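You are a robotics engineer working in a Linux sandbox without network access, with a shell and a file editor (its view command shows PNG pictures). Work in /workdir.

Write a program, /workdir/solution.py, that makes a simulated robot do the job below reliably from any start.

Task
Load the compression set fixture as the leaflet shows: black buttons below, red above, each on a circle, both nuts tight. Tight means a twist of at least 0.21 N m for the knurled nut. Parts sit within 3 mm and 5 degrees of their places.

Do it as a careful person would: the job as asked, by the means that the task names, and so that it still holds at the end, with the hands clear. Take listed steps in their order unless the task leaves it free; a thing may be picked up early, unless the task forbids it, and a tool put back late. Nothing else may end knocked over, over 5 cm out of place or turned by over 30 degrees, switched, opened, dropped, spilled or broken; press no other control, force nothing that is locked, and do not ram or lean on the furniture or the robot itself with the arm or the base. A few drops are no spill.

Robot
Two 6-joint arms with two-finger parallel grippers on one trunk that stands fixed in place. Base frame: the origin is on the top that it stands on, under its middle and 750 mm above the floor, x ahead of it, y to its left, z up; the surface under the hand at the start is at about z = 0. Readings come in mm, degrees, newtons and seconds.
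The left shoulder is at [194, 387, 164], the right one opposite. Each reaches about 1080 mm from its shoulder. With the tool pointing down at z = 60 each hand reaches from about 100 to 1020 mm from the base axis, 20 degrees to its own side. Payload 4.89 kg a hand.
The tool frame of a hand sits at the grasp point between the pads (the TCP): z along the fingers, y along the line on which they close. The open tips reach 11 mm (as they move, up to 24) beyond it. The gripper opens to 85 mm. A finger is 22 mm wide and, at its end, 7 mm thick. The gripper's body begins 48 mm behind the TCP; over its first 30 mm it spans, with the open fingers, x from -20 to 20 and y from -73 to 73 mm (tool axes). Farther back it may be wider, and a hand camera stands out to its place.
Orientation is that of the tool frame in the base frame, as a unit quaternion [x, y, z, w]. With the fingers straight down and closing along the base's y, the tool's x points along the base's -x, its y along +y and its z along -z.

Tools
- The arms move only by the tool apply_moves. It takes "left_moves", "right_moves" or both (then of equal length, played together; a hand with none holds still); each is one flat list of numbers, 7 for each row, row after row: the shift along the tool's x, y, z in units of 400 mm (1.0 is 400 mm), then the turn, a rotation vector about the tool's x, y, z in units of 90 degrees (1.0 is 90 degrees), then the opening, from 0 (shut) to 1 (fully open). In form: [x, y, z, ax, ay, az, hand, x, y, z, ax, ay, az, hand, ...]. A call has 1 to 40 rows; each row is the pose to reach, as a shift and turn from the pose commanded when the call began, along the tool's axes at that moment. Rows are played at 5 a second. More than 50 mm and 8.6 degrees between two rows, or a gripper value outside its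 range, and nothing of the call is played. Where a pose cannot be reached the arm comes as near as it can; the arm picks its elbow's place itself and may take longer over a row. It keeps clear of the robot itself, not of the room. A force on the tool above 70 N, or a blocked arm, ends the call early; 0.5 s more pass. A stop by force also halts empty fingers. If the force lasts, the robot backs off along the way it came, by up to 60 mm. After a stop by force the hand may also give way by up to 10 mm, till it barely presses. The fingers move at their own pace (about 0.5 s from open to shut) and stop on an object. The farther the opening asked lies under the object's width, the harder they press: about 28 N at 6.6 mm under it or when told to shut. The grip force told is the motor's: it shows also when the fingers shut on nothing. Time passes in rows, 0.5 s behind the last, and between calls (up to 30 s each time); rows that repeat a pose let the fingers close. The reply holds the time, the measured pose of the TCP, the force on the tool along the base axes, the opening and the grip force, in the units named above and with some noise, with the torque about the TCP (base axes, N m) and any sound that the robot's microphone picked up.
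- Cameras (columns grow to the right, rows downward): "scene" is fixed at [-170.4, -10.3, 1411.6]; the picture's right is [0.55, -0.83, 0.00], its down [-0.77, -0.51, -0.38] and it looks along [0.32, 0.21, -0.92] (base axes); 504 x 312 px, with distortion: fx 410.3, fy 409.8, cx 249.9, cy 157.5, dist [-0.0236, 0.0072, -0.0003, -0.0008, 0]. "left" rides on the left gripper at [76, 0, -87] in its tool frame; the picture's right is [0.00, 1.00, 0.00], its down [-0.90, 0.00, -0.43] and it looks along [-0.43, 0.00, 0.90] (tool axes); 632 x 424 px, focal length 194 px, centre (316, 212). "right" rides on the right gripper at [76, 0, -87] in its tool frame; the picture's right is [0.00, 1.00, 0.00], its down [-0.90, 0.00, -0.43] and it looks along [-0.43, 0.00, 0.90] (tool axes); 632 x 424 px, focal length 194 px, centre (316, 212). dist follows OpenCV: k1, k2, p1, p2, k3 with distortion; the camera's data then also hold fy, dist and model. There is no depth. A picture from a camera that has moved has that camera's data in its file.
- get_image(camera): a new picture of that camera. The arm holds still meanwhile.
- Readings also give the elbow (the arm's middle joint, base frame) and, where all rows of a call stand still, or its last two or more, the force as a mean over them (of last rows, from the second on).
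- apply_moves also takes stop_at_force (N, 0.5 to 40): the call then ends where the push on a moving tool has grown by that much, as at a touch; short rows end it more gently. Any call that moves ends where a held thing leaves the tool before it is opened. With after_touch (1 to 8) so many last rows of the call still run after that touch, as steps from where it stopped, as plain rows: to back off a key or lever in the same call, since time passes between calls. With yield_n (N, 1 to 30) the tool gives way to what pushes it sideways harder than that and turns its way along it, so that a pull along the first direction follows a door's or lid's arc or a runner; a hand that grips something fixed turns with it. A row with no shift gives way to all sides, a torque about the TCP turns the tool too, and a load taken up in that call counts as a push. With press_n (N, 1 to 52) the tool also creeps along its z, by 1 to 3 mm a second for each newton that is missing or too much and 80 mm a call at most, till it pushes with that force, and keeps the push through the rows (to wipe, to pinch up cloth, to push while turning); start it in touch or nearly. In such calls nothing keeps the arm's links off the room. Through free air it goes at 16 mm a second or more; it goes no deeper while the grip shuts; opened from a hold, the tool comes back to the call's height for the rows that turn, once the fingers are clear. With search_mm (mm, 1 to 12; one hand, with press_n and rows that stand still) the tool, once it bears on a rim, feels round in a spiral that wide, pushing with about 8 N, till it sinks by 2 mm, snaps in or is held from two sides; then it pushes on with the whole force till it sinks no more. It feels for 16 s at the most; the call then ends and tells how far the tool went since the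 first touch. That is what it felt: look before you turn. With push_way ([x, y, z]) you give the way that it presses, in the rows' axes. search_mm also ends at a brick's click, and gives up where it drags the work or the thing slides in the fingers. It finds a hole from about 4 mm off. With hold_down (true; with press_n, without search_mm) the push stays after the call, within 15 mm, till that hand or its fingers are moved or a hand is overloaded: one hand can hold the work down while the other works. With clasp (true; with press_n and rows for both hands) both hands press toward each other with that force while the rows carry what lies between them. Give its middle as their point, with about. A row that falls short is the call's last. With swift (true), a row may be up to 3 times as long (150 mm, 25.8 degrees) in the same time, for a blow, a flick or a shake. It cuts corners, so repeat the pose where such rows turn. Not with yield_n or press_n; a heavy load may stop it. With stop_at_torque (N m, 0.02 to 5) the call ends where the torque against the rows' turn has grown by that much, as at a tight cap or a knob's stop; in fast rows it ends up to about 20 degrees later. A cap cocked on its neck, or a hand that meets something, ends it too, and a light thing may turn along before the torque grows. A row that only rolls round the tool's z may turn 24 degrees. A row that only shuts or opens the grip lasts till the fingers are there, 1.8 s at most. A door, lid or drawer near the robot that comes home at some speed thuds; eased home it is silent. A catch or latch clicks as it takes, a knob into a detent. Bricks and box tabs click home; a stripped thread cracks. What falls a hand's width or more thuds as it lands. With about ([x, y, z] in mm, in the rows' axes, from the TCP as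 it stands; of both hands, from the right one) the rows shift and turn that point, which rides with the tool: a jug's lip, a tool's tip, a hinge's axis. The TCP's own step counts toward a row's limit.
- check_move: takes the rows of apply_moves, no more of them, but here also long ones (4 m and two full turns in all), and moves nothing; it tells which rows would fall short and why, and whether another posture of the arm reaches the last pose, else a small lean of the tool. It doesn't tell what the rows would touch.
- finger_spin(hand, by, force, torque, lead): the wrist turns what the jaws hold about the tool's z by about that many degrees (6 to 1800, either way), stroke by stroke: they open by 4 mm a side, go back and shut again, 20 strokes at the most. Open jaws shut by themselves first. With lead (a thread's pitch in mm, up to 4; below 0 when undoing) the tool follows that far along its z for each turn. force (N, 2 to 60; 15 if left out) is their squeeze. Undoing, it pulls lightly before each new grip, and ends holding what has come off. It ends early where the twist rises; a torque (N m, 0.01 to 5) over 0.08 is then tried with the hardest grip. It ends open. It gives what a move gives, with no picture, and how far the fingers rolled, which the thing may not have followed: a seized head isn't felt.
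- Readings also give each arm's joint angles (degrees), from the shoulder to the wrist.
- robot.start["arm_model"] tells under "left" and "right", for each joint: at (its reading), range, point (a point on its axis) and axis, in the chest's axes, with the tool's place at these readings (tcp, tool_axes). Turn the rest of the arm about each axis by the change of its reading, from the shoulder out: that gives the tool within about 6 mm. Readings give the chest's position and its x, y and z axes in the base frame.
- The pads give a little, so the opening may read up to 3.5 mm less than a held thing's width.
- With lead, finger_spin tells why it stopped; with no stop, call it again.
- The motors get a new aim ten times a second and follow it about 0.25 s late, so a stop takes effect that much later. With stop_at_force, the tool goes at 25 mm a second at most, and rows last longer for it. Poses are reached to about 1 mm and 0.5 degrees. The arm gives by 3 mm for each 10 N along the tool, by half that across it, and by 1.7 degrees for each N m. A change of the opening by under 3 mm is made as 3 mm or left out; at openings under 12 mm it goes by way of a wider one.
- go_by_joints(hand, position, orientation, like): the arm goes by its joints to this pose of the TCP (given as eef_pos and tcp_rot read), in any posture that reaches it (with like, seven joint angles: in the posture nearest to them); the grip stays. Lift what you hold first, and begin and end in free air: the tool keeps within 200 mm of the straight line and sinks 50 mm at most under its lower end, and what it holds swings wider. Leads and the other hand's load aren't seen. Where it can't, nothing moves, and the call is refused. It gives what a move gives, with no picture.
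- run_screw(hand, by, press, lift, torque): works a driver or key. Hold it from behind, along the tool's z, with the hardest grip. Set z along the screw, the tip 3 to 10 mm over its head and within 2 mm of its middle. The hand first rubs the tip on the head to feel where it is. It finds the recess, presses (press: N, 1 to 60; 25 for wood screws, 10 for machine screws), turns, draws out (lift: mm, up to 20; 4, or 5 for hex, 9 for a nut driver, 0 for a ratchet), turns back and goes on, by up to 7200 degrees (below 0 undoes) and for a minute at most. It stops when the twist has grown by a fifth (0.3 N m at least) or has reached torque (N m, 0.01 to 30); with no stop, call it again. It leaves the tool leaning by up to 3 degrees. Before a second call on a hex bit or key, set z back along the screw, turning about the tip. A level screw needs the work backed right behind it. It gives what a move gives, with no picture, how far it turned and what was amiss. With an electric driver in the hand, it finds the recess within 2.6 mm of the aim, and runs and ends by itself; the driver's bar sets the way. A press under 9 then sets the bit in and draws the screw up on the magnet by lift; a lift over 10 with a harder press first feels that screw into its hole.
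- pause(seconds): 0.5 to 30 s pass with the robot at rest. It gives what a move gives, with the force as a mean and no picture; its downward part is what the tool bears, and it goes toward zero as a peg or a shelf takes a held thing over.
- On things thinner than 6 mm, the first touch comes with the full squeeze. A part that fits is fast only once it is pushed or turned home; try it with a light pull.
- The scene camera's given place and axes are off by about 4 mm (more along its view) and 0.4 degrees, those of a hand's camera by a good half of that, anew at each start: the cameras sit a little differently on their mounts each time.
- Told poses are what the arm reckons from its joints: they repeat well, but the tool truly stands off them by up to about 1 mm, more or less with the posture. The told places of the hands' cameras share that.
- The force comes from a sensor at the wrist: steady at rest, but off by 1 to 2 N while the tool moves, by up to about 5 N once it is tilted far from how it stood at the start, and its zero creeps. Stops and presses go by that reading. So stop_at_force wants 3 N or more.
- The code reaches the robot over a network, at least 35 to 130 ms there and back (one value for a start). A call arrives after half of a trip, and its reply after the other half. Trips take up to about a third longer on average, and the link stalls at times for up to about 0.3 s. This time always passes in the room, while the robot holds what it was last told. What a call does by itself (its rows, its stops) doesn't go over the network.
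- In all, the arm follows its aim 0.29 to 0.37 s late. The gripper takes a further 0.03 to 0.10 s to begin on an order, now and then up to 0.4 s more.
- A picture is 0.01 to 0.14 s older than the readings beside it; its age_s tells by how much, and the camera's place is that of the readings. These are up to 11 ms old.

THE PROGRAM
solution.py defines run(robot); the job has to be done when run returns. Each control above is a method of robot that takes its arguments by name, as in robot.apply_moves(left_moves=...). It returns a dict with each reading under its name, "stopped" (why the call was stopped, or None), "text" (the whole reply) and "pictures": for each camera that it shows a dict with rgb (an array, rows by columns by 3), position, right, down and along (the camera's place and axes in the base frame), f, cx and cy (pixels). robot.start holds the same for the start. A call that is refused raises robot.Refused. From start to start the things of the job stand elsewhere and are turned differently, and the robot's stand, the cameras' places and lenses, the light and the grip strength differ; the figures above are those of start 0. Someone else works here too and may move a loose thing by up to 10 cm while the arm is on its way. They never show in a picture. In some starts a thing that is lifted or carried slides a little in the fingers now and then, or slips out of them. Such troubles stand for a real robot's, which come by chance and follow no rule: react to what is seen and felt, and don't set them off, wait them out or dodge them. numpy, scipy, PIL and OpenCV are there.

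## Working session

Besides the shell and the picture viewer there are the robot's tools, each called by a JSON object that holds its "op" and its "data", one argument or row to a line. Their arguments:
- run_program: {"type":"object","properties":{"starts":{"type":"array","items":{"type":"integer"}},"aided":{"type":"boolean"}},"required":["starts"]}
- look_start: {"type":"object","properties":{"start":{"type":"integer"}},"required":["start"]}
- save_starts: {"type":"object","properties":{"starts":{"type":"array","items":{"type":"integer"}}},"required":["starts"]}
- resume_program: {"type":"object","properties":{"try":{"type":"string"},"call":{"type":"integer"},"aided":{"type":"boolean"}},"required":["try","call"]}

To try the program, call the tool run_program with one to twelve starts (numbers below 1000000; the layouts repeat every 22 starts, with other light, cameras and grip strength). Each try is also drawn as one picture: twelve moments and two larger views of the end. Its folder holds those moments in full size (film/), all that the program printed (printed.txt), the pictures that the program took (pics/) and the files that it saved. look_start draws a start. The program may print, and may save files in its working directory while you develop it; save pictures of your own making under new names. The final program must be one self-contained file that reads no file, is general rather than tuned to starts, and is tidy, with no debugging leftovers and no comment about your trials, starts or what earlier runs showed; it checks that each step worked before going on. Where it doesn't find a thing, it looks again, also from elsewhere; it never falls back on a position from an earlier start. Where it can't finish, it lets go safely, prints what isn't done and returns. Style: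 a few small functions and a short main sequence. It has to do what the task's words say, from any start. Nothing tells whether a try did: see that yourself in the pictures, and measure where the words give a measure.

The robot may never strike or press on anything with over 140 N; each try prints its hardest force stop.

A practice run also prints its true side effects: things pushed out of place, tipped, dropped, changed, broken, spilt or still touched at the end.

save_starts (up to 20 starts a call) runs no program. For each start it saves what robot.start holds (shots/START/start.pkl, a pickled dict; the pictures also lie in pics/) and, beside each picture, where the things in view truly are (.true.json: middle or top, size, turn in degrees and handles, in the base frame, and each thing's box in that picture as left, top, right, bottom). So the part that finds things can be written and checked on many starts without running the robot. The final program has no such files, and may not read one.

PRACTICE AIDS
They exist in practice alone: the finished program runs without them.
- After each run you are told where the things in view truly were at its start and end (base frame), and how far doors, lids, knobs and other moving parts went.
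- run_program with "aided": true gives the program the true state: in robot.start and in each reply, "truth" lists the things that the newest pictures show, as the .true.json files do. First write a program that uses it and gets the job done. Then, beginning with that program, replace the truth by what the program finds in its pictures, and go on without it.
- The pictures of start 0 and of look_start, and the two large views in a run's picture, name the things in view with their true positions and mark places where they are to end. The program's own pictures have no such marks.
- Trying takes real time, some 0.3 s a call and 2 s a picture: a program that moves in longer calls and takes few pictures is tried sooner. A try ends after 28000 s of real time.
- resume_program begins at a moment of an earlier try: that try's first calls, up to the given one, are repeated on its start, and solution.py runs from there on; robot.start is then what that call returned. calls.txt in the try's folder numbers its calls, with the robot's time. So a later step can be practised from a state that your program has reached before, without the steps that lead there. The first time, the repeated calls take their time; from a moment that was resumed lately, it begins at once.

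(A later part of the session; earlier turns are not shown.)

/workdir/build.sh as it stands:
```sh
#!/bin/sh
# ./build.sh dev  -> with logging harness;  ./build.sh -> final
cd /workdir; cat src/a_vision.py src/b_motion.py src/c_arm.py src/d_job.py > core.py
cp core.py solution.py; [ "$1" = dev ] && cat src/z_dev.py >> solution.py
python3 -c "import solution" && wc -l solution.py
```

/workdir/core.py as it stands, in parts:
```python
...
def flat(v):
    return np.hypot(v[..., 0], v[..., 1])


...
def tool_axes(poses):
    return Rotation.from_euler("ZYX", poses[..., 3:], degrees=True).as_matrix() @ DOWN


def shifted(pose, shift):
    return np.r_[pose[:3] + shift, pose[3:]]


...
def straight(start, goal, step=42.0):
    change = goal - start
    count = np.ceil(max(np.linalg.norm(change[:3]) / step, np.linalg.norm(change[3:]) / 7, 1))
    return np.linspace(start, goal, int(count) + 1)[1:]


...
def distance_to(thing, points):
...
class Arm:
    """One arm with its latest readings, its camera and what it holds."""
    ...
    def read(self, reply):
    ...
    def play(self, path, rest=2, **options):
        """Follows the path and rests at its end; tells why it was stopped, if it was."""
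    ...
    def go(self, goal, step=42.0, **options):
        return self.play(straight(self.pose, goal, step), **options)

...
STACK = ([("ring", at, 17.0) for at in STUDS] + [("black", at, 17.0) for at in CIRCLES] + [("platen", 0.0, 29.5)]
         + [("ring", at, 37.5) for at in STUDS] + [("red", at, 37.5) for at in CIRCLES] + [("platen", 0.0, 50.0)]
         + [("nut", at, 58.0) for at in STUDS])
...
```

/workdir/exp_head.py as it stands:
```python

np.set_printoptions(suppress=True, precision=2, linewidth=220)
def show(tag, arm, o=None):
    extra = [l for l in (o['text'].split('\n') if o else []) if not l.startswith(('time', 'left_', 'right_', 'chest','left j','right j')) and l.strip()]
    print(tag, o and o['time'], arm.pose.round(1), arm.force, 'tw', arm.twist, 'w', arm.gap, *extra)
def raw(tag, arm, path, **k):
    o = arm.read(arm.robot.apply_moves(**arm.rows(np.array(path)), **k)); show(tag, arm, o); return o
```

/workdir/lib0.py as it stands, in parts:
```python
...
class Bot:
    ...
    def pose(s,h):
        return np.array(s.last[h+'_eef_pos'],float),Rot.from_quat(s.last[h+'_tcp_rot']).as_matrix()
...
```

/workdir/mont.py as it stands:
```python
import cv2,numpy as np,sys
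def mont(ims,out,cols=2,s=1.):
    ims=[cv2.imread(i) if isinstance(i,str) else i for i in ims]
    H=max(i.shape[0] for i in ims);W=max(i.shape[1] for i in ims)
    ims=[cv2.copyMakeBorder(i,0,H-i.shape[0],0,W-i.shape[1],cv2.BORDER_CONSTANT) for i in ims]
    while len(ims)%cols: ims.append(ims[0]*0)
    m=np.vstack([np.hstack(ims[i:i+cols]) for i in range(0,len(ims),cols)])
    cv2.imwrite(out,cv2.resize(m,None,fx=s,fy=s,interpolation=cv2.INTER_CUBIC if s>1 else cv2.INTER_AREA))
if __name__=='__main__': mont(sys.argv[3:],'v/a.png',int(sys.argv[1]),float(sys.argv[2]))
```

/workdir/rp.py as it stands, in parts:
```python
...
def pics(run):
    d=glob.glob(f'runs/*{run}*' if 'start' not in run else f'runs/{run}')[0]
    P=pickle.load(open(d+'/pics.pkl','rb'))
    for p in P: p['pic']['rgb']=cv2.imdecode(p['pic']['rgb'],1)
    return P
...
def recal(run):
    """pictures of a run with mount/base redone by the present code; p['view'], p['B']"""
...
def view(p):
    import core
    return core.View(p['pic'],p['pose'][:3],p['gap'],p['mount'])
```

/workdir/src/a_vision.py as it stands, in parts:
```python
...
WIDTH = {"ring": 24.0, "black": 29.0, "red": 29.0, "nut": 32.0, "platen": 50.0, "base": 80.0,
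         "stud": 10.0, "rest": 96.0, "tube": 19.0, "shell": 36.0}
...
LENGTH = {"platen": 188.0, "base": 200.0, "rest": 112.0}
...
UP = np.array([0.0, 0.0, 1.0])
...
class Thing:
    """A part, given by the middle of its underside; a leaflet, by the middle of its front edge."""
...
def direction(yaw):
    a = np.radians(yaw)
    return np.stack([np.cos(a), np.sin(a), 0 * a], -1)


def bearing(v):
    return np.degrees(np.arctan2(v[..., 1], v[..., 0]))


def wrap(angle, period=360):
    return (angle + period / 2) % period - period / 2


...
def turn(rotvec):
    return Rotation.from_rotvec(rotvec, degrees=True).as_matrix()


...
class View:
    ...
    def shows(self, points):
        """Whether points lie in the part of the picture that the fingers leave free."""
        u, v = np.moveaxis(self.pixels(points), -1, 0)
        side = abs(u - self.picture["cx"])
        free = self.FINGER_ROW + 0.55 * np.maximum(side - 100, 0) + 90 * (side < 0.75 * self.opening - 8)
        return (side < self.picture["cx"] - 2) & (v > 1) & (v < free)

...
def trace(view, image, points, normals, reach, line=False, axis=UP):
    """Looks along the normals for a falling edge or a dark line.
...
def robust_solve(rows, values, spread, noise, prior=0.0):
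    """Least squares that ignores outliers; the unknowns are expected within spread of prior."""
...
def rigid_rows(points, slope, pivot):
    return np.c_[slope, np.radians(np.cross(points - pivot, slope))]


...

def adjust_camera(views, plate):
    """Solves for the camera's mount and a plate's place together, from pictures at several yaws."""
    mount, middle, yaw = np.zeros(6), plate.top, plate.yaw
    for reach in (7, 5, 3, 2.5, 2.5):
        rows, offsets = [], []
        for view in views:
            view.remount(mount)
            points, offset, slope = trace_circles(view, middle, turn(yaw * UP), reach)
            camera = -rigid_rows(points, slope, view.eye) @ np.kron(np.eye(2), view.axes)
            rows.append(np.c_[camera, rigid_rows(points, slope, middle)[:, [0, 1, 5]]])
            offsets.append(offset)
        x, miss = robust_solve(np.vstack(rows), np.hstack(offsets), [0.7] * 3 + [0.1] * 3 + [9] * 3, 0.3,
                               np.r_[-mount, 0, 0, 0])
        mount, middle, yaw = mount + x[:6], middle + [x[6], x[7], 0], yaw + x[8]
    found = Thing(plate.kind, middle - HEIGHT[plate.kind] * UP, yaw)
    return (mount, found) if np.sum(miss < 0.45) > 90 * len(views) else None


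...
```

```bash
cd /workdir
ls runs | tail -9; ls runs/010_start21; wc -l src/*
```

```text
007_start0
008_start0
009_start0
009_start10
009_start16
009_start2
009_start21
009_start5
010_start21
calls.txt
film
film.png
pics
printed.txt
solution.py
  332 src/a_vision.py
  112 src/b_motion.py
   78 src/c_arm.py
  350 src/d_job.py
   66 src/z_dev.py
  938 total
```

View /workdir/runs/010_start21/film.png

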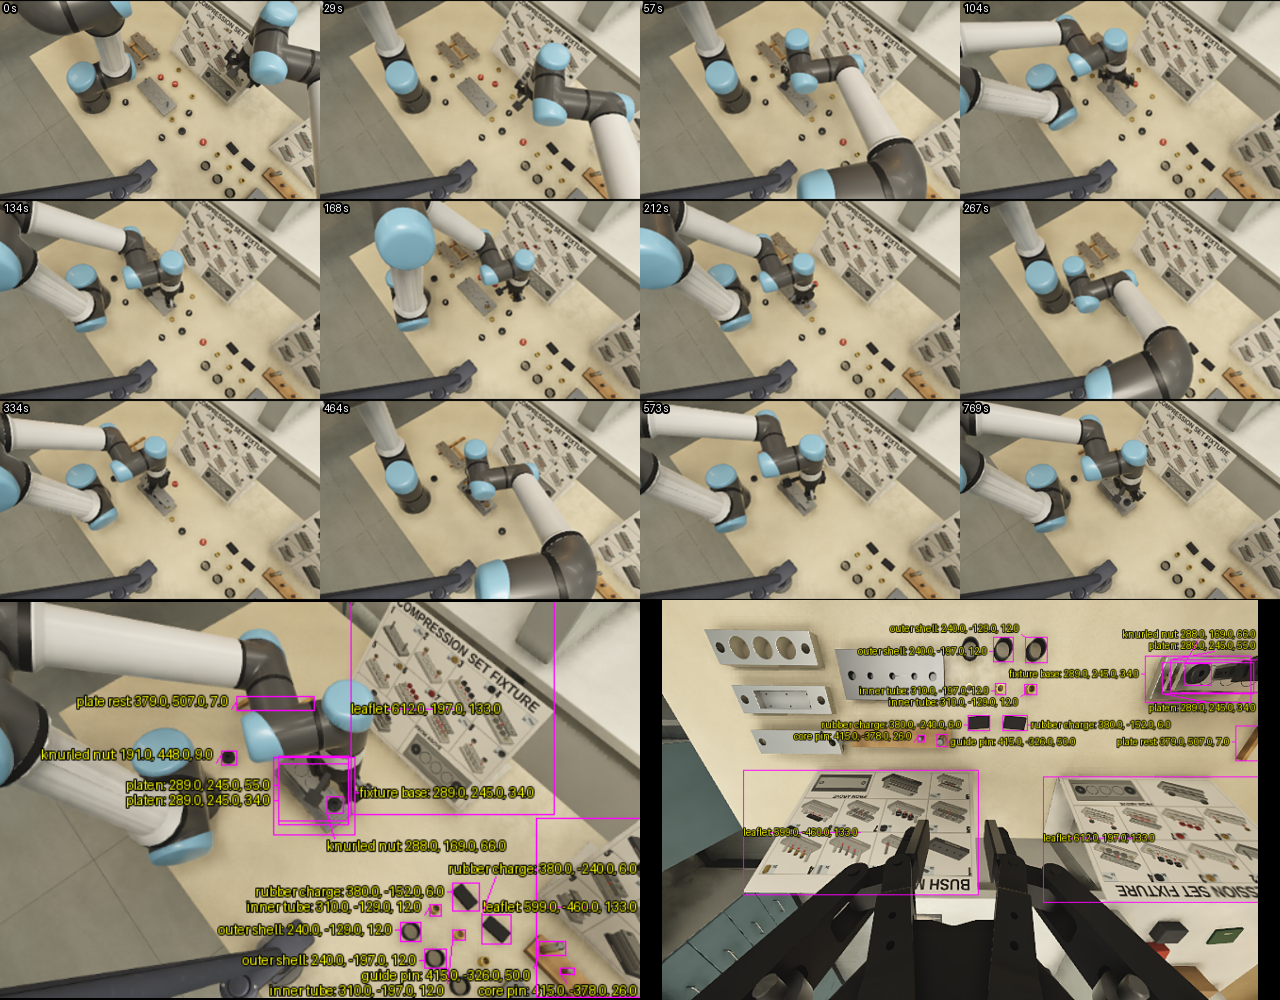

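```bash
cd /workdir && cat > t9.py <<'EOF'
from core import *
from rp import *
np.set_printoptions(suppress=True,precision=1,linewidth=200)
ims=[]
for s in (0,2,10):
    P=pics(f'009_start{s}')
    for i,p in enumerate(P):
        n=[n for n,_ in p['stack']]
        if n[-1]=='pick' and not p['held']:
            for j in (i-2,i,i+1):
                q=P[j]; print(s,j,q['pose'][:4],[(t['name'],t['centre'],t['tilt']) for t in q['truth'] if flat(np.array(t['centre'])-p['pose'][:3])<75 and t['name']!='leaflet'])
            ims.append(p['pic']['rgb'][:330,116:516,::-1].copy())
mont(ims,'v/a.png',3,1)
EOF
python3 t9.py; sed -n 140,158p runs/009_start0/log.txt | cut -c1-200;  sed -n 165,172p runs/009_start2/log.txt | cut -c1-200
```

```text
0 30 [466.6 -18.6 105.8 -14.9] [('set button', [466.0, -18.0, 6.0], 0)]
0 32 [466.4 -19.  105.2 -14.9] []
0 33 [466.5 -17.6 105.5 -15.1] []
0 50 [307.8 443.6 110.4 107. ] [('platen', [303.0, 462.0, 18.0], 0), ('plate rest', [349.0, 476.0, 7.0], 0)]
0 52 [309.1 446.1 110.7 106.9] [('platen', [305.0, 459.0, 18.0], 0), ('plate rest', [349.0, 476.0, 7.0], 0)]
0 53 [308.9 446.  110.  106.9] [('platen', [305.0, 459.0, 18.0], 0), ('plate rest', [349.0, 476.0, 7.0], 0)]
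2 35 [462.6 -47.7 104.5 -30.1] [('set button', [461.0, -47.0, 6.0], 0)]
2 37 [459.  -46.6 105.5 -30.2] []
2 38 [459.5 -47.5 105.3 -29.7] []
10 25 [313.8  46.6 106.2 -44.6] [('spacer ring', [314.0, 46.0, 5.0], 0)]
10 27 [313.9  47.9 105.9 -44.9] [('spacer ring', [308.0, 103.0, 5.0], 0)]
10 28 [314.1  47.9 105.4 -44.9] [('spacer ring', [308.0, 103.0, 5.0], 0)]
10 49 [400.8 534.4 110.8 122.5] [('platen', [400.0, 532.0, 18.0], 0), ('plate rest', [359.0, 506.0, 7.0], 0)]
10 51 [398.6 534.4 110.2 122.5] [('platen', [401.0, 535.0, 18.0], 0), ('plate rest', [359.0, 506.0, 7.0], 0)]
10 52 [398.7 534.4 110.2 122.5] [('platen', [401.0, 535.0, 18.0], 0), ('plate rest', [359.0, 506.0, 7.0], 0)]
      #121 pic 30
    < look_closely black[466.15 -18.31   0.  ]y0.0
    #122 t194 l4  [466.6, -17.9, 51.7] [-14.9  -0.1   0. ] F [0.3, -0.7, -0.2] T [0.1, 0.03, 0.02] w 40.4 0.1
    #123 t196 l8 {'stop_at_force': 8} [465.6, -18.3, 25.3] [-14.9  -0.1   0. ] F [0.5, -0.2, 0.2] T [0.03, 0.08, 0.01] w 40.4 0.0
    #124 t198 l4  [465.6, -18.3, 25.3] [-14.9  -0.1   0. ] F [0.4, -0.1, 0.2] T [0.03, 0.06, 0.01] w 21.6 0.0
    #125 pic 31
    #126 t200 l4  [465.6, -18.3, 25.3] [-14.9  -0.1   0. ] F [0.3, -0.3, 0.2] T [0.04, 0.03, 0.0] w 40.4 0.1
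    #127 t202 l4  [466.4, -19.0, 105.3] [-14.9  -0.1   0. ] F [0.5, -0.6, -1.2] T [0.1, 0.07, 0.0] w 40.4 0.1
    #128 t203 l4  [466.4, -19.0, 105.2] [-14.9  -0.1   0. ] F [0.5, -0.5, -1.1] T [0.08, 0.07, -0.01] w 40.4 0.1
    #129 pic 32
  < pick False
  > hover  left list70
    #131 t207 l5  [466.5, -17.6, 105.5] [-15.1   0.6  -0.1] F [0.0, 0.3, 0.3] T [-0.03, -0.01, 0.01] w 40.4 0.1
  < hover [466.15 -18.31  25.19 -15.     0.     0.  ]
  > pick  left black[466.15 -18.31   0.  ]y0.0 [466.15 -18.31  25.19 -15.     0.     0.  ]
    > look_closely  left black[466.15 -18.31   0.  ]y0.0
      #132 pic 33
    < look_closely None
  < pick False
    #135 t200 l8 {'stop_at_force': 8} [459.4, -47.9, 25.0] [-30.2   0.    0. ] F [0.3, -0.7, 0.1] T [0.08, 0.03, 0.01] w 40.3 0.0
    #136 t202 l4  [459.4, -47.9, 24.9] [-30.2   0.    0. ] F [0.3, -0.7, 0.5] T [0.08, 0.03, 0.01] w 20.5 0.0
    #137 pic 36
    #138 t204 l4  [459.4, -47.9, 24.9] [-30.2   0.    0. ] F [0.4, -0.5, 0.4] T [0.05, 0.05, 0.01] w 40.3 0.0
    #139 t206 l4  [459.0, -46.6, 105.5] [-30.2   0.    0. ] F [-0.1, -0.9, 0.2] T [0.12, -0.02, 0.0] w 40.3 0.0
    #140 t207 l4  [459.0, -46.6, 105.5] [-30.2   0.    0. ] F [0.0, -0.8, 0.2] T [0.1, 0.0, -0.01] w 40.3 0.0
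    #141 pic 37
  < pick False
```

View /workdir/v/a.png

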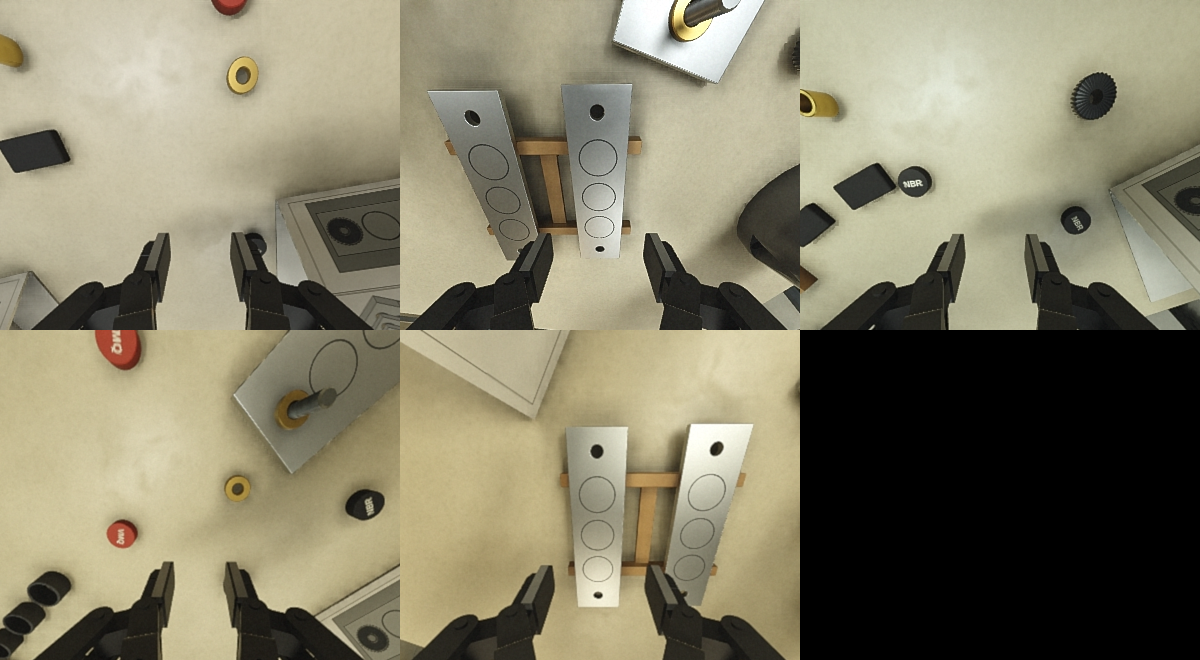

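```bash
cd /workdir
cat core.py exp_head.py > solution.py; cat >> solution.py <<'EOF'
def run(robot):
    arm = Arm(robot, 'left'); arm.opening = 24; p = arm.pose.copy()
    p[:2] = 289.9, 168.8; p[2] = 95; p[3]=60; p[4:] = 0
    Y=np.eye(6)[3]
    for off,ang in [(0,60),(1.2,120),(2.0,120),(3,120)]:
        q = shifted(p,[off,0,0]); arm.go(np.r_[arm.pose[:2],97,arm.pose[3:]],step=2,stop_at_force=8); arm.go(q)
        arm.go(shifted(q, [0,0,-8]), step=1, stop_at_force=4); show(f'OFF {off} down', arm)
        arm.play(straight(arm.pose, arm.pose-ang*Y), press_n=4); show(' turned', arm)
        z=arm.pose.copy(); s=arm.go(shifted(z,[0,0,4]), step=1, stop_at_force=4); show(f' pull {bool(s)}', arm)
        arm.go(z); arm.go(shifted(z,[0,0,1])+(ang+60)*Y)
EOF
```

```text
(no output)
```

{"op": "resume_program", "data": {
  "try": "009_start21",
  "call": 368
}}

```text
start 21: the program ran to its end; ended at 656 s after 31 calls; force stops 0; side effects: cs nut0 is still touched; picture: runs/011_start21/film.png
truly, at the start (base frame, mm): fixture base middle [290.0, 245.0, 34.0], turned -90.0 degrees; set button middle [180.0, 77.0, 6.0], turned 99.0 degrees; set button middle [160.0, 313.0, 6.0], turned 48.0 degrees; set button middle [349.0, 85.0, 6.0], turned 3.0 degrees; spacer ring middle [468.0, 287.0, 5.0], turned -62.0 degrees; spacer ring middle [270.0, 112.0, 5.0], turned -146.0 degrees; platen middle [332.0, 507.0, 18.0], turned -91.0 degrees; set button middle [400.0, 238.0, 6.0], turned -35.0 degrees; set button middle [372.0, 311.0, 6.0], turned -149.0 degrees; set button middle [303.0, -52.0, 6.0], turned 47.0 degrees; spacer ring middle [271.0, 408.0, 5.0], turned -9.0 degrees; spacer ring middle [419.0, 136.0, 5.0], turned 64.0 degrees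; platen middle [428.0, 506.0, 18.0], turned -91.0 degrees; knurled nut middle [265.0, 41.0, 9.0], turned -71.0 degrees; knurled nut middle [191.0, 448.0, 9.0], turned -137.0 degrees; leaflet middle [612.0, 197.0, 133.0], turned -90.0 degrees
truly, at the end (base frame, mm): fixture base middle [291.0, 244.0, 34.0], turned -90.0 degrees; platen middle [291.0, 244.0, 54.0], turned 90.0 degrees; platen middle [291.0, 244.0, 33.0], turned 90.0 degrees; knurled nut middle [292.0, 168.0, 75.0], turned 103.0 degrees; knurled nut middle [191.0, 448.0, 9.0], turned -137.0 degrees; inner tube middle [310.0, -129.0, 12.0], turned -90.0 degrees; leaflet middle [612.0, 197.0, 133.0], turned -90.0 degrees; outer shell middle [240.0, -129.0, 12.0], turned -90.0 degrees; rubber charge middle [380.0, -152.0, 6.0], turned -94.0 degrees; guide pin middle [415.0, -326.0, 50.0], turned -90.0 degrees; plate rest middle [379.0, 507.0, 7.0], turned -91.0 degrees; inner tube middle [310.0, -197.0, 12.0], turned -90.0 degrees; outer shell middle [240.0, -197.0, 12.0], turned -90.0 degrees; core pin middle [415.0, -378.0, 26.0], turned -90.0 degrees; leaflet middle [599.0, -460.0, 133.0], turned -90.0 degrees; rubber charge middle [380.0, -240.0, 6.0], turned -85.0 degrees
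OFF 0 down None [290.2 168.9  91.3  60.   -0.2   0.1] [0.1 0.4 1.2] tw -0.01 w 31.4
 turned None [290.3 168.7  91.    0.3  -0.1   0.1] [-0.2  1.1  4.4] tw 0.02 w 31.4
 pull True None [290.3 168.7  91.1   0.3  -0.1   0.1] [0.4 0.8 1.1] tw -0.04 w 31.4
OFF 1.2 down None [290.6 168.9  92.   60.   -0.1   0.4] [-0.2  0.7  1.4] tw -0.03 w 31.4
 turned None [290.4 168.2  91.5 -60.1  -0.6   0.3] [-2.3 -1.5  4.1] tw 0.03 w 31.4
 pull True None [290.4 168.2  91.5 -60.1  -0.6   0.3] [0.1 0.2 1. ] tw 0.01 w 31.4
OFF 2.0 down None [291.2 169.2  92.1  60.1  -0.1  -0.1] [-1.2 -0.1  1. ] tw -0.02 w 31.8
 turned None [291.3 167.8  91.6 -60.1  -0.6  -0.2] [-0.3 -5.   3.3] tw 0.02 w 31.8
 pull True None [291.3 167.8  91.6 -60.4  -0.5  -0.2] [-1.7 -3.1  1.8] tw 0.02 w 31.8
OFF 3 down None [291.5 168.5  92.6  60.   -0.3   0.3] [ 0.4  0.2 -1.9] tw -0.02 w 31.4
 turned None [292.5 167.3  92.  -60.1  -0.7  -0.1] [-4.9 -5.7  0.9] tw 0.04 w 31.1
 pull True None [292.4 167.3  92.  -60.3  -0.7  -0.1] [-3.  -3.2  0.6] tw 0.02 w 31.1
```

```bash
cd /workdir
python3 - <<'EOF'
s=open('src/a_vision.py').read()
s=s.replace('''def adjust_camera(views, plate):''','''def base_outline(base):
    """Points along the edge of the base's top, and the outward normals there."""
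    half, axes = np.array([LENGTH["base"], WIDTH["base"]]) / 2, turn(base.yaw * UP)
    long_edge = [(x, half[1], 0, 0, 1, 0) for x in np.arange(4 - half[0], half[0], 4)]
    end = [(half[0], y, 0, 1, 0, 0) for y in np.arange(4 - half[1], half[1] - 2, 2)]
    edges = np.vstack([long_edge, end, -np.array(long_edge), -np.array(end)])
    return base.top + edges[:, :3] @ axes.T, edges[:, 3:] @ axes.T


def fit_base(view, base, in_sight):
    """Refines the base's place by the edges where steel meets table; None unless its sides and an end show."""
    for reach in (7, 4, 2.5, 2.5):
        points, normals = base_outline(base)
        visible = view.shows(points) & in_sight(points)
        offset, contrast, slope = trace(view, -view.yellow, points, normals, reach)
        seen = visible & (contrast > 0.006)
        x, miss = robust_solve(rigid_rows(points, slope, base.top)[seen][:, [0, 1, 5]], offset[seen], [5, 5, 3], 0.35)
        base = Thing("base", base.foot + [x[0], x[1], 0], base.yaw + x[2])
    matched = normals[seen][miss < 1.0] @ turn(base.yaw * UP)
    ends, left, right = np.sum(abs(matched[:, 0]) > 0.5), np.sum(matched[:, 1] > 0.5), np.sum(matched[:, 1] < -0.5)
    base.score = len(matched) / max(visible.sum(), 1)
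    return base if base.score > 0.6 and min(ends, left + right) > 11 else None


def adjust_camera(views, plate):''')
open('src/a_vision.py','w').write(s)
EOF
./build.sh dev
cat > t10.py <<'EOF'
from core import *
from rp import *
import sys
np.set_printoptions(suppress=True,precision=2,linewidth=200)
def sight(view,things):
    def f(points):
        rays=points+np.linspace(0.02,0.7,30)[:,None,None]*(view.eye-points)
        return np.min([distance_to(t,rays) for t in things],axis=(0,1))>2.5
    return f
for s in sys.argv[1:]:
    P=recal(f'009_start{s}'); print('==',s)
    for i,p in enumerate(P):
        if 'calibrate' in p['names'] and i%2 or p['names'][-1]=='put' and p['held'] and p['pose'][2]>115:
            v=view(p); b=p['B']
            st=[Thing(k,b.foot+a*direction(b.yaw)+z*UP,b.yaw) for k,a,z in [('stud',-76,0),('stud',76,0)]+STACK[:p['loaded']]]
            if p['held']:
                A=tool_axes(p['pose']); st.append(Thing(p['held'][0],p['pose'][:3]+A@p['held'][1],bearing((A@p['held'][2])[:,0])))
            r=fit_base(v,Thing('base',b.foot+[1,-1,0],b.yaw+.5),sight(v,st))
            e=r and (r.foot-b.foot)@turn(b.yaw*UP)
            print(i,p['hand'][0],p['loaded'],p['held'] and p['held'][0],round(wrap(p['pose'][3]-b.yaw)),r and f'{e[0]:.2f} {e[1]:.2f} {r.yaw-b.yaw:.2f} s{r.score:.2f}',end=' | ')
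    print()
EOF
python3 t10.py 0 2 10 16 21
```

```text
962 solution.py
== 0
9 r 0 None -165 -0.67 -0.24 0.16 s0.75 | 11 r 0 None 15 0.61 -0.99 -0.39 s0.69 | 13 r 0 None 105 -0.36 -0.10 -0.15 s0.91 | 15 l 0 None 125 -0.32 -0.23 -0.05 s0.92 | 17 l 0 None -55 0.66 0.23 -0.00 s0.92 | 19 l 0 None 35 0.26 -0.46 -0.14 s0.96 | 22 l 0 ring -120 -1.13 0.15 -0.01 s0.76 | 27 l 1 ring -30 -1.64 0.02 -0.42 s0.80 | 36 l 2 black -180 -0.71 0.11 -0.18 s0.99 | 41 r 3 black 0 0.58 -0.42 0.03 s0.74 | 47 r 4 black -15 0.66 -0.00 -0.54 s0.71 | 55 r 5 platen 0 None | 56 r 5 platen -90 -1.65 0.48 0.24 s0.66 | 61 r 6 ring -15 -0.08 -1.19 -0.47 s0.82 | 66 r 7 ring -30 None | 71 r 8 red 0 0.04 -0.60 -0.06 s0.78 | 76 r 9 red 0 0.48 -0.22 0.24 s0.82 | 81 r 10 red 0 None | 86 l 11 platen 180 None | 87 l 11 platen -90 None | 92 l 12 nut -120 None | 
== 2
9 r 0 None 15 0.55 0.18 0.05 s0.80 | 11 r 0 None -165 -0.65 0.79 -0.18 s0.66 | 13 r 0 None -75 0.82 0.21 0.06 s0.97 | 15 l 0 None -55 0.96 0.26 0.24 s0.84 | 17 l 0 None 125 -0.85 0.02 0.07 s0.93 | 19 l 0 None -145 -0.23 0.38 -0.16 s0.90 | 22 l 0 ring 150 1.97 -0.30 -0.46 s0.75 | 27 l 1 ring 60 1.66 -0.04 0.03 s0.78 | 32 l 2 black 15 0.18 -0.12 -0.48 s0.90 | 41 l 3 black 15 0.44 0.51 -0.02 s0.75 | 46 l 4 black 0 0.70 0.28 0.18 s0.82 | 51 l 5 platen 0 None | 52 l 5 platen 89 1.37 -0.08 0.04 s0.64 | 57 l 6 ring 45 0.47 -0.17 0.06 s0.95 | 62 l 7 ring 60 None | 67 l 8 red 15 0.51 -0.13 -0.29 s0.88 | 72 l 9 red 15 0.81 0.42 0.12 s0.78 | 77 r 10 red -180 -0.04 0.87 0.07 s0.84 | 82 l 11 platen 0 None | 83 l 11 platen 90 None | 88 l 12 nut 45 0.60 -0.02 0.10 s0.99 | 
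== 10
9 r 0 None -165 -0.91 -0.62 0.03 s0.68 | 11 r 0 None 15 0.79 0.14 0.28 s0.68 | 13 r 0 None 105 -0.60 0.15 -0.06 s0.80 | 15 l 0 None 125 -0.28 -0.16 -0.17 s0.85 | 17 l 0 None -54 0.58 0.29 -0.06 s0.86 | 19 l 0 None 35 0.50 -0.34 -0.14 s0.93 | 22 l 0 ring -120 -0.76 -0.07 -0.06 s0.75 | 31 l 1 ring -30 -1.70 0.97 -0.70 s0.81 | 36 l 2 black -180 -0.36 -0.19 -0.55 s0.94 | 41 l 3 black -165 -0.65 0.13 -0.04 s0.89 | 46 l 4 black -15 0.56 0.05 -0.22 s0.86 | 54 l 5 platen 180 None | 55 l 5 platen -90 -1.49 0.23 -0.06 s0.64 | 60 r 6 ring 0 -0.66 -0.08 -0.28 s0.79 | 65 r 7 ring 0 None | 70 r 8 red 0 -0.06 -0.33 0.04 s0.71 | 75 r 9 red 0 0.45 -0.45 -0.07 s0.71 | 80 r 10 red 0 None | 85 l 11 platen 180 None | 86 l 11 platen -90 None | 91 l 12 nut -120 None | 
== 16
9 r 0 None -165 -0.77 -0.23 0.08 s0.80 | 11 r 0 None 15 0.61 -0.35 0.09 s0.71 | 13 r 0 None 105 -0.63 -0.22 -0.26 s0.81 | 15 l 0 None 125 -0.72 -0.27 0.04 s0.92 | 17 l 0 None -55 0.50 0.28 0.08 s0.90 | 19 l 0 None 35 0.00 -0.14 -0.03 s0.95 | 22 l 0 ring -120 -1.16 0.34 0.04 s0.79 | 27 l 1 ring -30 -1.25 -0.12 -0.32 s0.88 | 32 l 2 black 180 -0.54 0.03 0.04 s0.99 | 37 l 3 black -165 -0.76 0.04 0.00 s0.97 | 42 l 4 black -165 -0.32 0.33 -0.21 s0.95 | 47 l 5 platen -180 None | 48 l 5 platen -90 -1.29 0.27 0.13 s0.64 | 53 l 6 ring -120 None | 58 r 7 ring -15 None | 63 r 8 red 0 0.34 0.03 0.03 s0.87 | 68 r 9 red 0 0.79 -0.31 -0.19 s0.79 | 73 r 10 red 0 None | 78 l 11 platen 180 None | 79 l 11 platen -90 None | 84 l 12 nut -120 None | 
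== 21
9 r 0 None -165 -0.62 -0.37 0.14 s0.84 | 11 r 0 None 15 0.51 0.22 0.27 s0.63 | 13 r 0 None 105 -0.94 -0.09 0.08 s0.82 | 15 l 0 None 126 -0.70 -0.17 -0.12 s0.88 | 17 l 0 None -55 0.66 0.02 0.02 s0.89 | 19 l 0 None 35 0.43 -0.25 -0.06 s0.87 | 22 l 0 ring -120 -1.21 -0.18 -0.01 s0.76 | 27 l 1 ring -30 -1.43 0.10 -0.48 s0.78 | 32 l 2 black 180 -1.04 -0.62 -0.12 s0.77 | 37 l 3 black -165 -0.64 -0.48 0.28 s0.91 | 42 r 4 black 0 0.77 -0.64 -0.02 s0.81 | 47 l 5 platen 180 None | 48 l 5 platen -91 -1.22 -0.07 0.02 s0.64 | 53 l 6 ring -120 None | 58 r 7 ring -45 None | 63 r 8 red 0 -0.08 -1.04 -0.04 s0.82 | 68 r 9 red 0 0.31 -0.77 -0.25 s0.81 | 73 r 10 red 0 None | 78 l 11 platen -180 None | 79 l 11 platen -90 None | 84 l 12 nut -120 None | 
```

```bash
cd /workdir && ls -la . src runs | head -120 && wc -l src/*
```

```text
.:
total 204
drwxr-xr-x  8 agent agent  4096 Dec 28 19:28 .
drwxr-xr-x 22 root  root   4096 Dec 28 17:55 ..
-rwxr-xr-x  1 agent agent   283 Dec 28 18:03 build.sh
-rw-r--r--  1 agent agent 42738 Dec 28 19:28 core.py
-rw-r--r--  1 agent agent   273 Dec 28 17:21 ds.py
-rw-r--r--  1 agent agent   478 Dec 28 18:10 exp_head.py
-rw-r--r--  1 agent agent   687 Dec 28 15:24 lay.py
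-rw-r--r--  1 agent agent  2676 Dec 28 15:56 lib0.py
-rw-r--r--  1 agent agent  2340 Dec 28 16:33 m1.py
-rw-r--r--  1 agent agent   603 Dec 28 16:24 mont.py
drwxr-xr-x  2 agent agent  4096 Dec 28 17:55 pics
-rw-r--r--  1 agent agent  1311 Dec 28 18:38 rp.py
drwxr-xr-x 36 agent agent  4096 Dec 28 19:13 runs
drwxr-xr-x 24 agent agent  4096 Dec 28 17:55 shots
-rw-r--r--  1 agent agent   788 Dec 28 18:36 sm.py
-rw-r--r--  1 agent agent 46819 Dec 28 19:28 solution.py
drwxr-xr-x  2 agent agent  4096 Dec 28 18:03 src
drwxr-xr-x  3 agent agent  4096 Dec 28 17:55 start0
-rw-r--r--  1 agent agent  1312 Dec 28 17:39 t1.py
-rw-r--r--  1 agent agent  1153 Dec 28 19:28 t10.py
-rw-r--r--  1 agent agent   807 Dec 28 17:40 t2.py
-rw-r--r--  1 agent agent   688 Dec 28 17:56 t3.py
-rw-r--r--  1 agent agent   687 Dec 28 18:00 t4.py
-rw-r--r--  1 agent agent   909 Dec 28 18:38 t5.py
-rw-r--r--  1 agent agent  1042 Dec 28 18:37 t6.py
-rw-r--r--  1 agent agent   453 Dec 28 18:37 t7.py
-rw-r--r--  1 agent agent   710 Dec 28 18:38 t8.py
-rw-r--r--  1 agent agent   562 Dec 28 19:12 t9.py
drwxr-xr-x  2 agent agent  4096 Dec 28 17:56 v

runs:
total 144
drwxr-xr-x 36 agent agent 4096 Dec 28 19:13 .
drwxr-xr-x  8 agent agent 4096 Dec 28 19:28 ..
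drwxr-xr-x  2 agent agent 4096 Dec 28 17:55 003_start0
drwxr-xr-x  2 agent agent 4096 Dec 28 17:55 004_start0
drwxr-xr-x  2 agent agent 4096 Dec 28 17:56 005_start0
drwxr-xr-x  2 agent agent 4096 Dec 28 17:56 005_start1
drwxr-xr-x  2 agent agent 4096 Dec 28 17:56 005_start10
drwxr-xr-x  2 agent agent 4096 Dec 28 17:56 005_start2
drwxr-xr-x  2 agent agent 4096 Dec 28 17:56 005_start3
drwxr-xr-x  2 agent agent 4096 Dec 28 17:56 005_start4
drwxr-xr-x  2 agent agent 4096 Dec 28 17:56 005_start5
drwxr-xr-x  2 agent agent 4096 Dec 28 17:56 005_start6
drwxr-xr-x  2 agent agent 4096 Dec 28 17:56 005_start7
drwxr-xr-x  2 agent agent 4096 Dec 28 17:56 005_start8
drwxr-xr-x  2 agent agent 4096 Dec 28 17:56 005_start9
drwxr-xr-x  2 agent agent 4096 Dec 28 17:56 006_start11
drwxr-xr-x  2 agent agent 4096 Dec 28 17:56 006_start12
drwxr-xr-x  2 agent agent 4096 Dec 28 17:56 006_start13
drwxr-xr-x  2 agent agent 4096 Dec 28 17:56 006_start14
drwxr-xr-x  2 agent agent 4096 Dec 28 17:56 006_start15
drwxr-xr-x  2 agent agent 4096 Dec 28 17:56 006_start16
drwxr-xr-x  2 agent agent 4096 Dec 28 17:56 006_start17
drwxr-xr-x  2 agent agent 4096 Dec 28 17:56 006_start18
drwxr-xr-x  2 agent agent 4096 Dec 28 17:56 006_start19
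drwxr-xr-x  2 agent agent 4096 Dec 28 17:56 006_start20
drwxr-xr-x  2 agent agent 4096 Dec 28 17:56 006_start21
drwxr-xr-x  4 agent agent 4096 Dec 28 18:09 007_start0
drwxr-xr-x  4 agent agent 4096 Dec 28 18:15 008_start0
drwxr-xr-x  4 agent agent 4096 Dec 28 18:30 009_start0
drwxr-xr-x  4 agent agent 4096 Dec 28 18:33 009_start10
drwxr-xr-x  4 agent agent 4096 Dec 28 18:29 009_start16
drwxr-xr-x  4 agent agent 4096 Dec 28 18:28 009_start2
drwxr-xr-x  4 agent agent 4096 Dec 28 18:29 009_start21
drwxr-xr-x  4 agent agent 4096 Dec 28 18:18 009_start5
drwxr-xr-x  4 agent agent 4096 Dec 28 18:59 010_start21
drwxr-xr-x  4 agent agent 4096 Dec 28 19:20 011_start21

src:
total 60
drwxr-xr-x 2 agent agent  4096 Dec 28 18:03 .
drwxr-xr-x 8 agent agent  4096 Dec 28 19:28 ..
-rw-r--r-- 1 agent agent 17510 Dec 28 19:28 a_vision.py
-rw-r--r-- 1 agent agent  5404 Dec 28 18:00 b_motion.py
-rw-r--r-- 1 agent agent  3485 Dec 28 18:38 c_arm.py
-rw-r--r-- 1 agent agent 16339 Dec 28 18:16 d_job.py
-rw-r--r-- 1 agent agent  4081 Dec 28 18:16 z_dev.py
  356 src/a_vision.py
  112 src/b_motion.py
   78 src/c_arm.py
  350 src/d_job.py
   66 src/z_dev.py
  962 total
```

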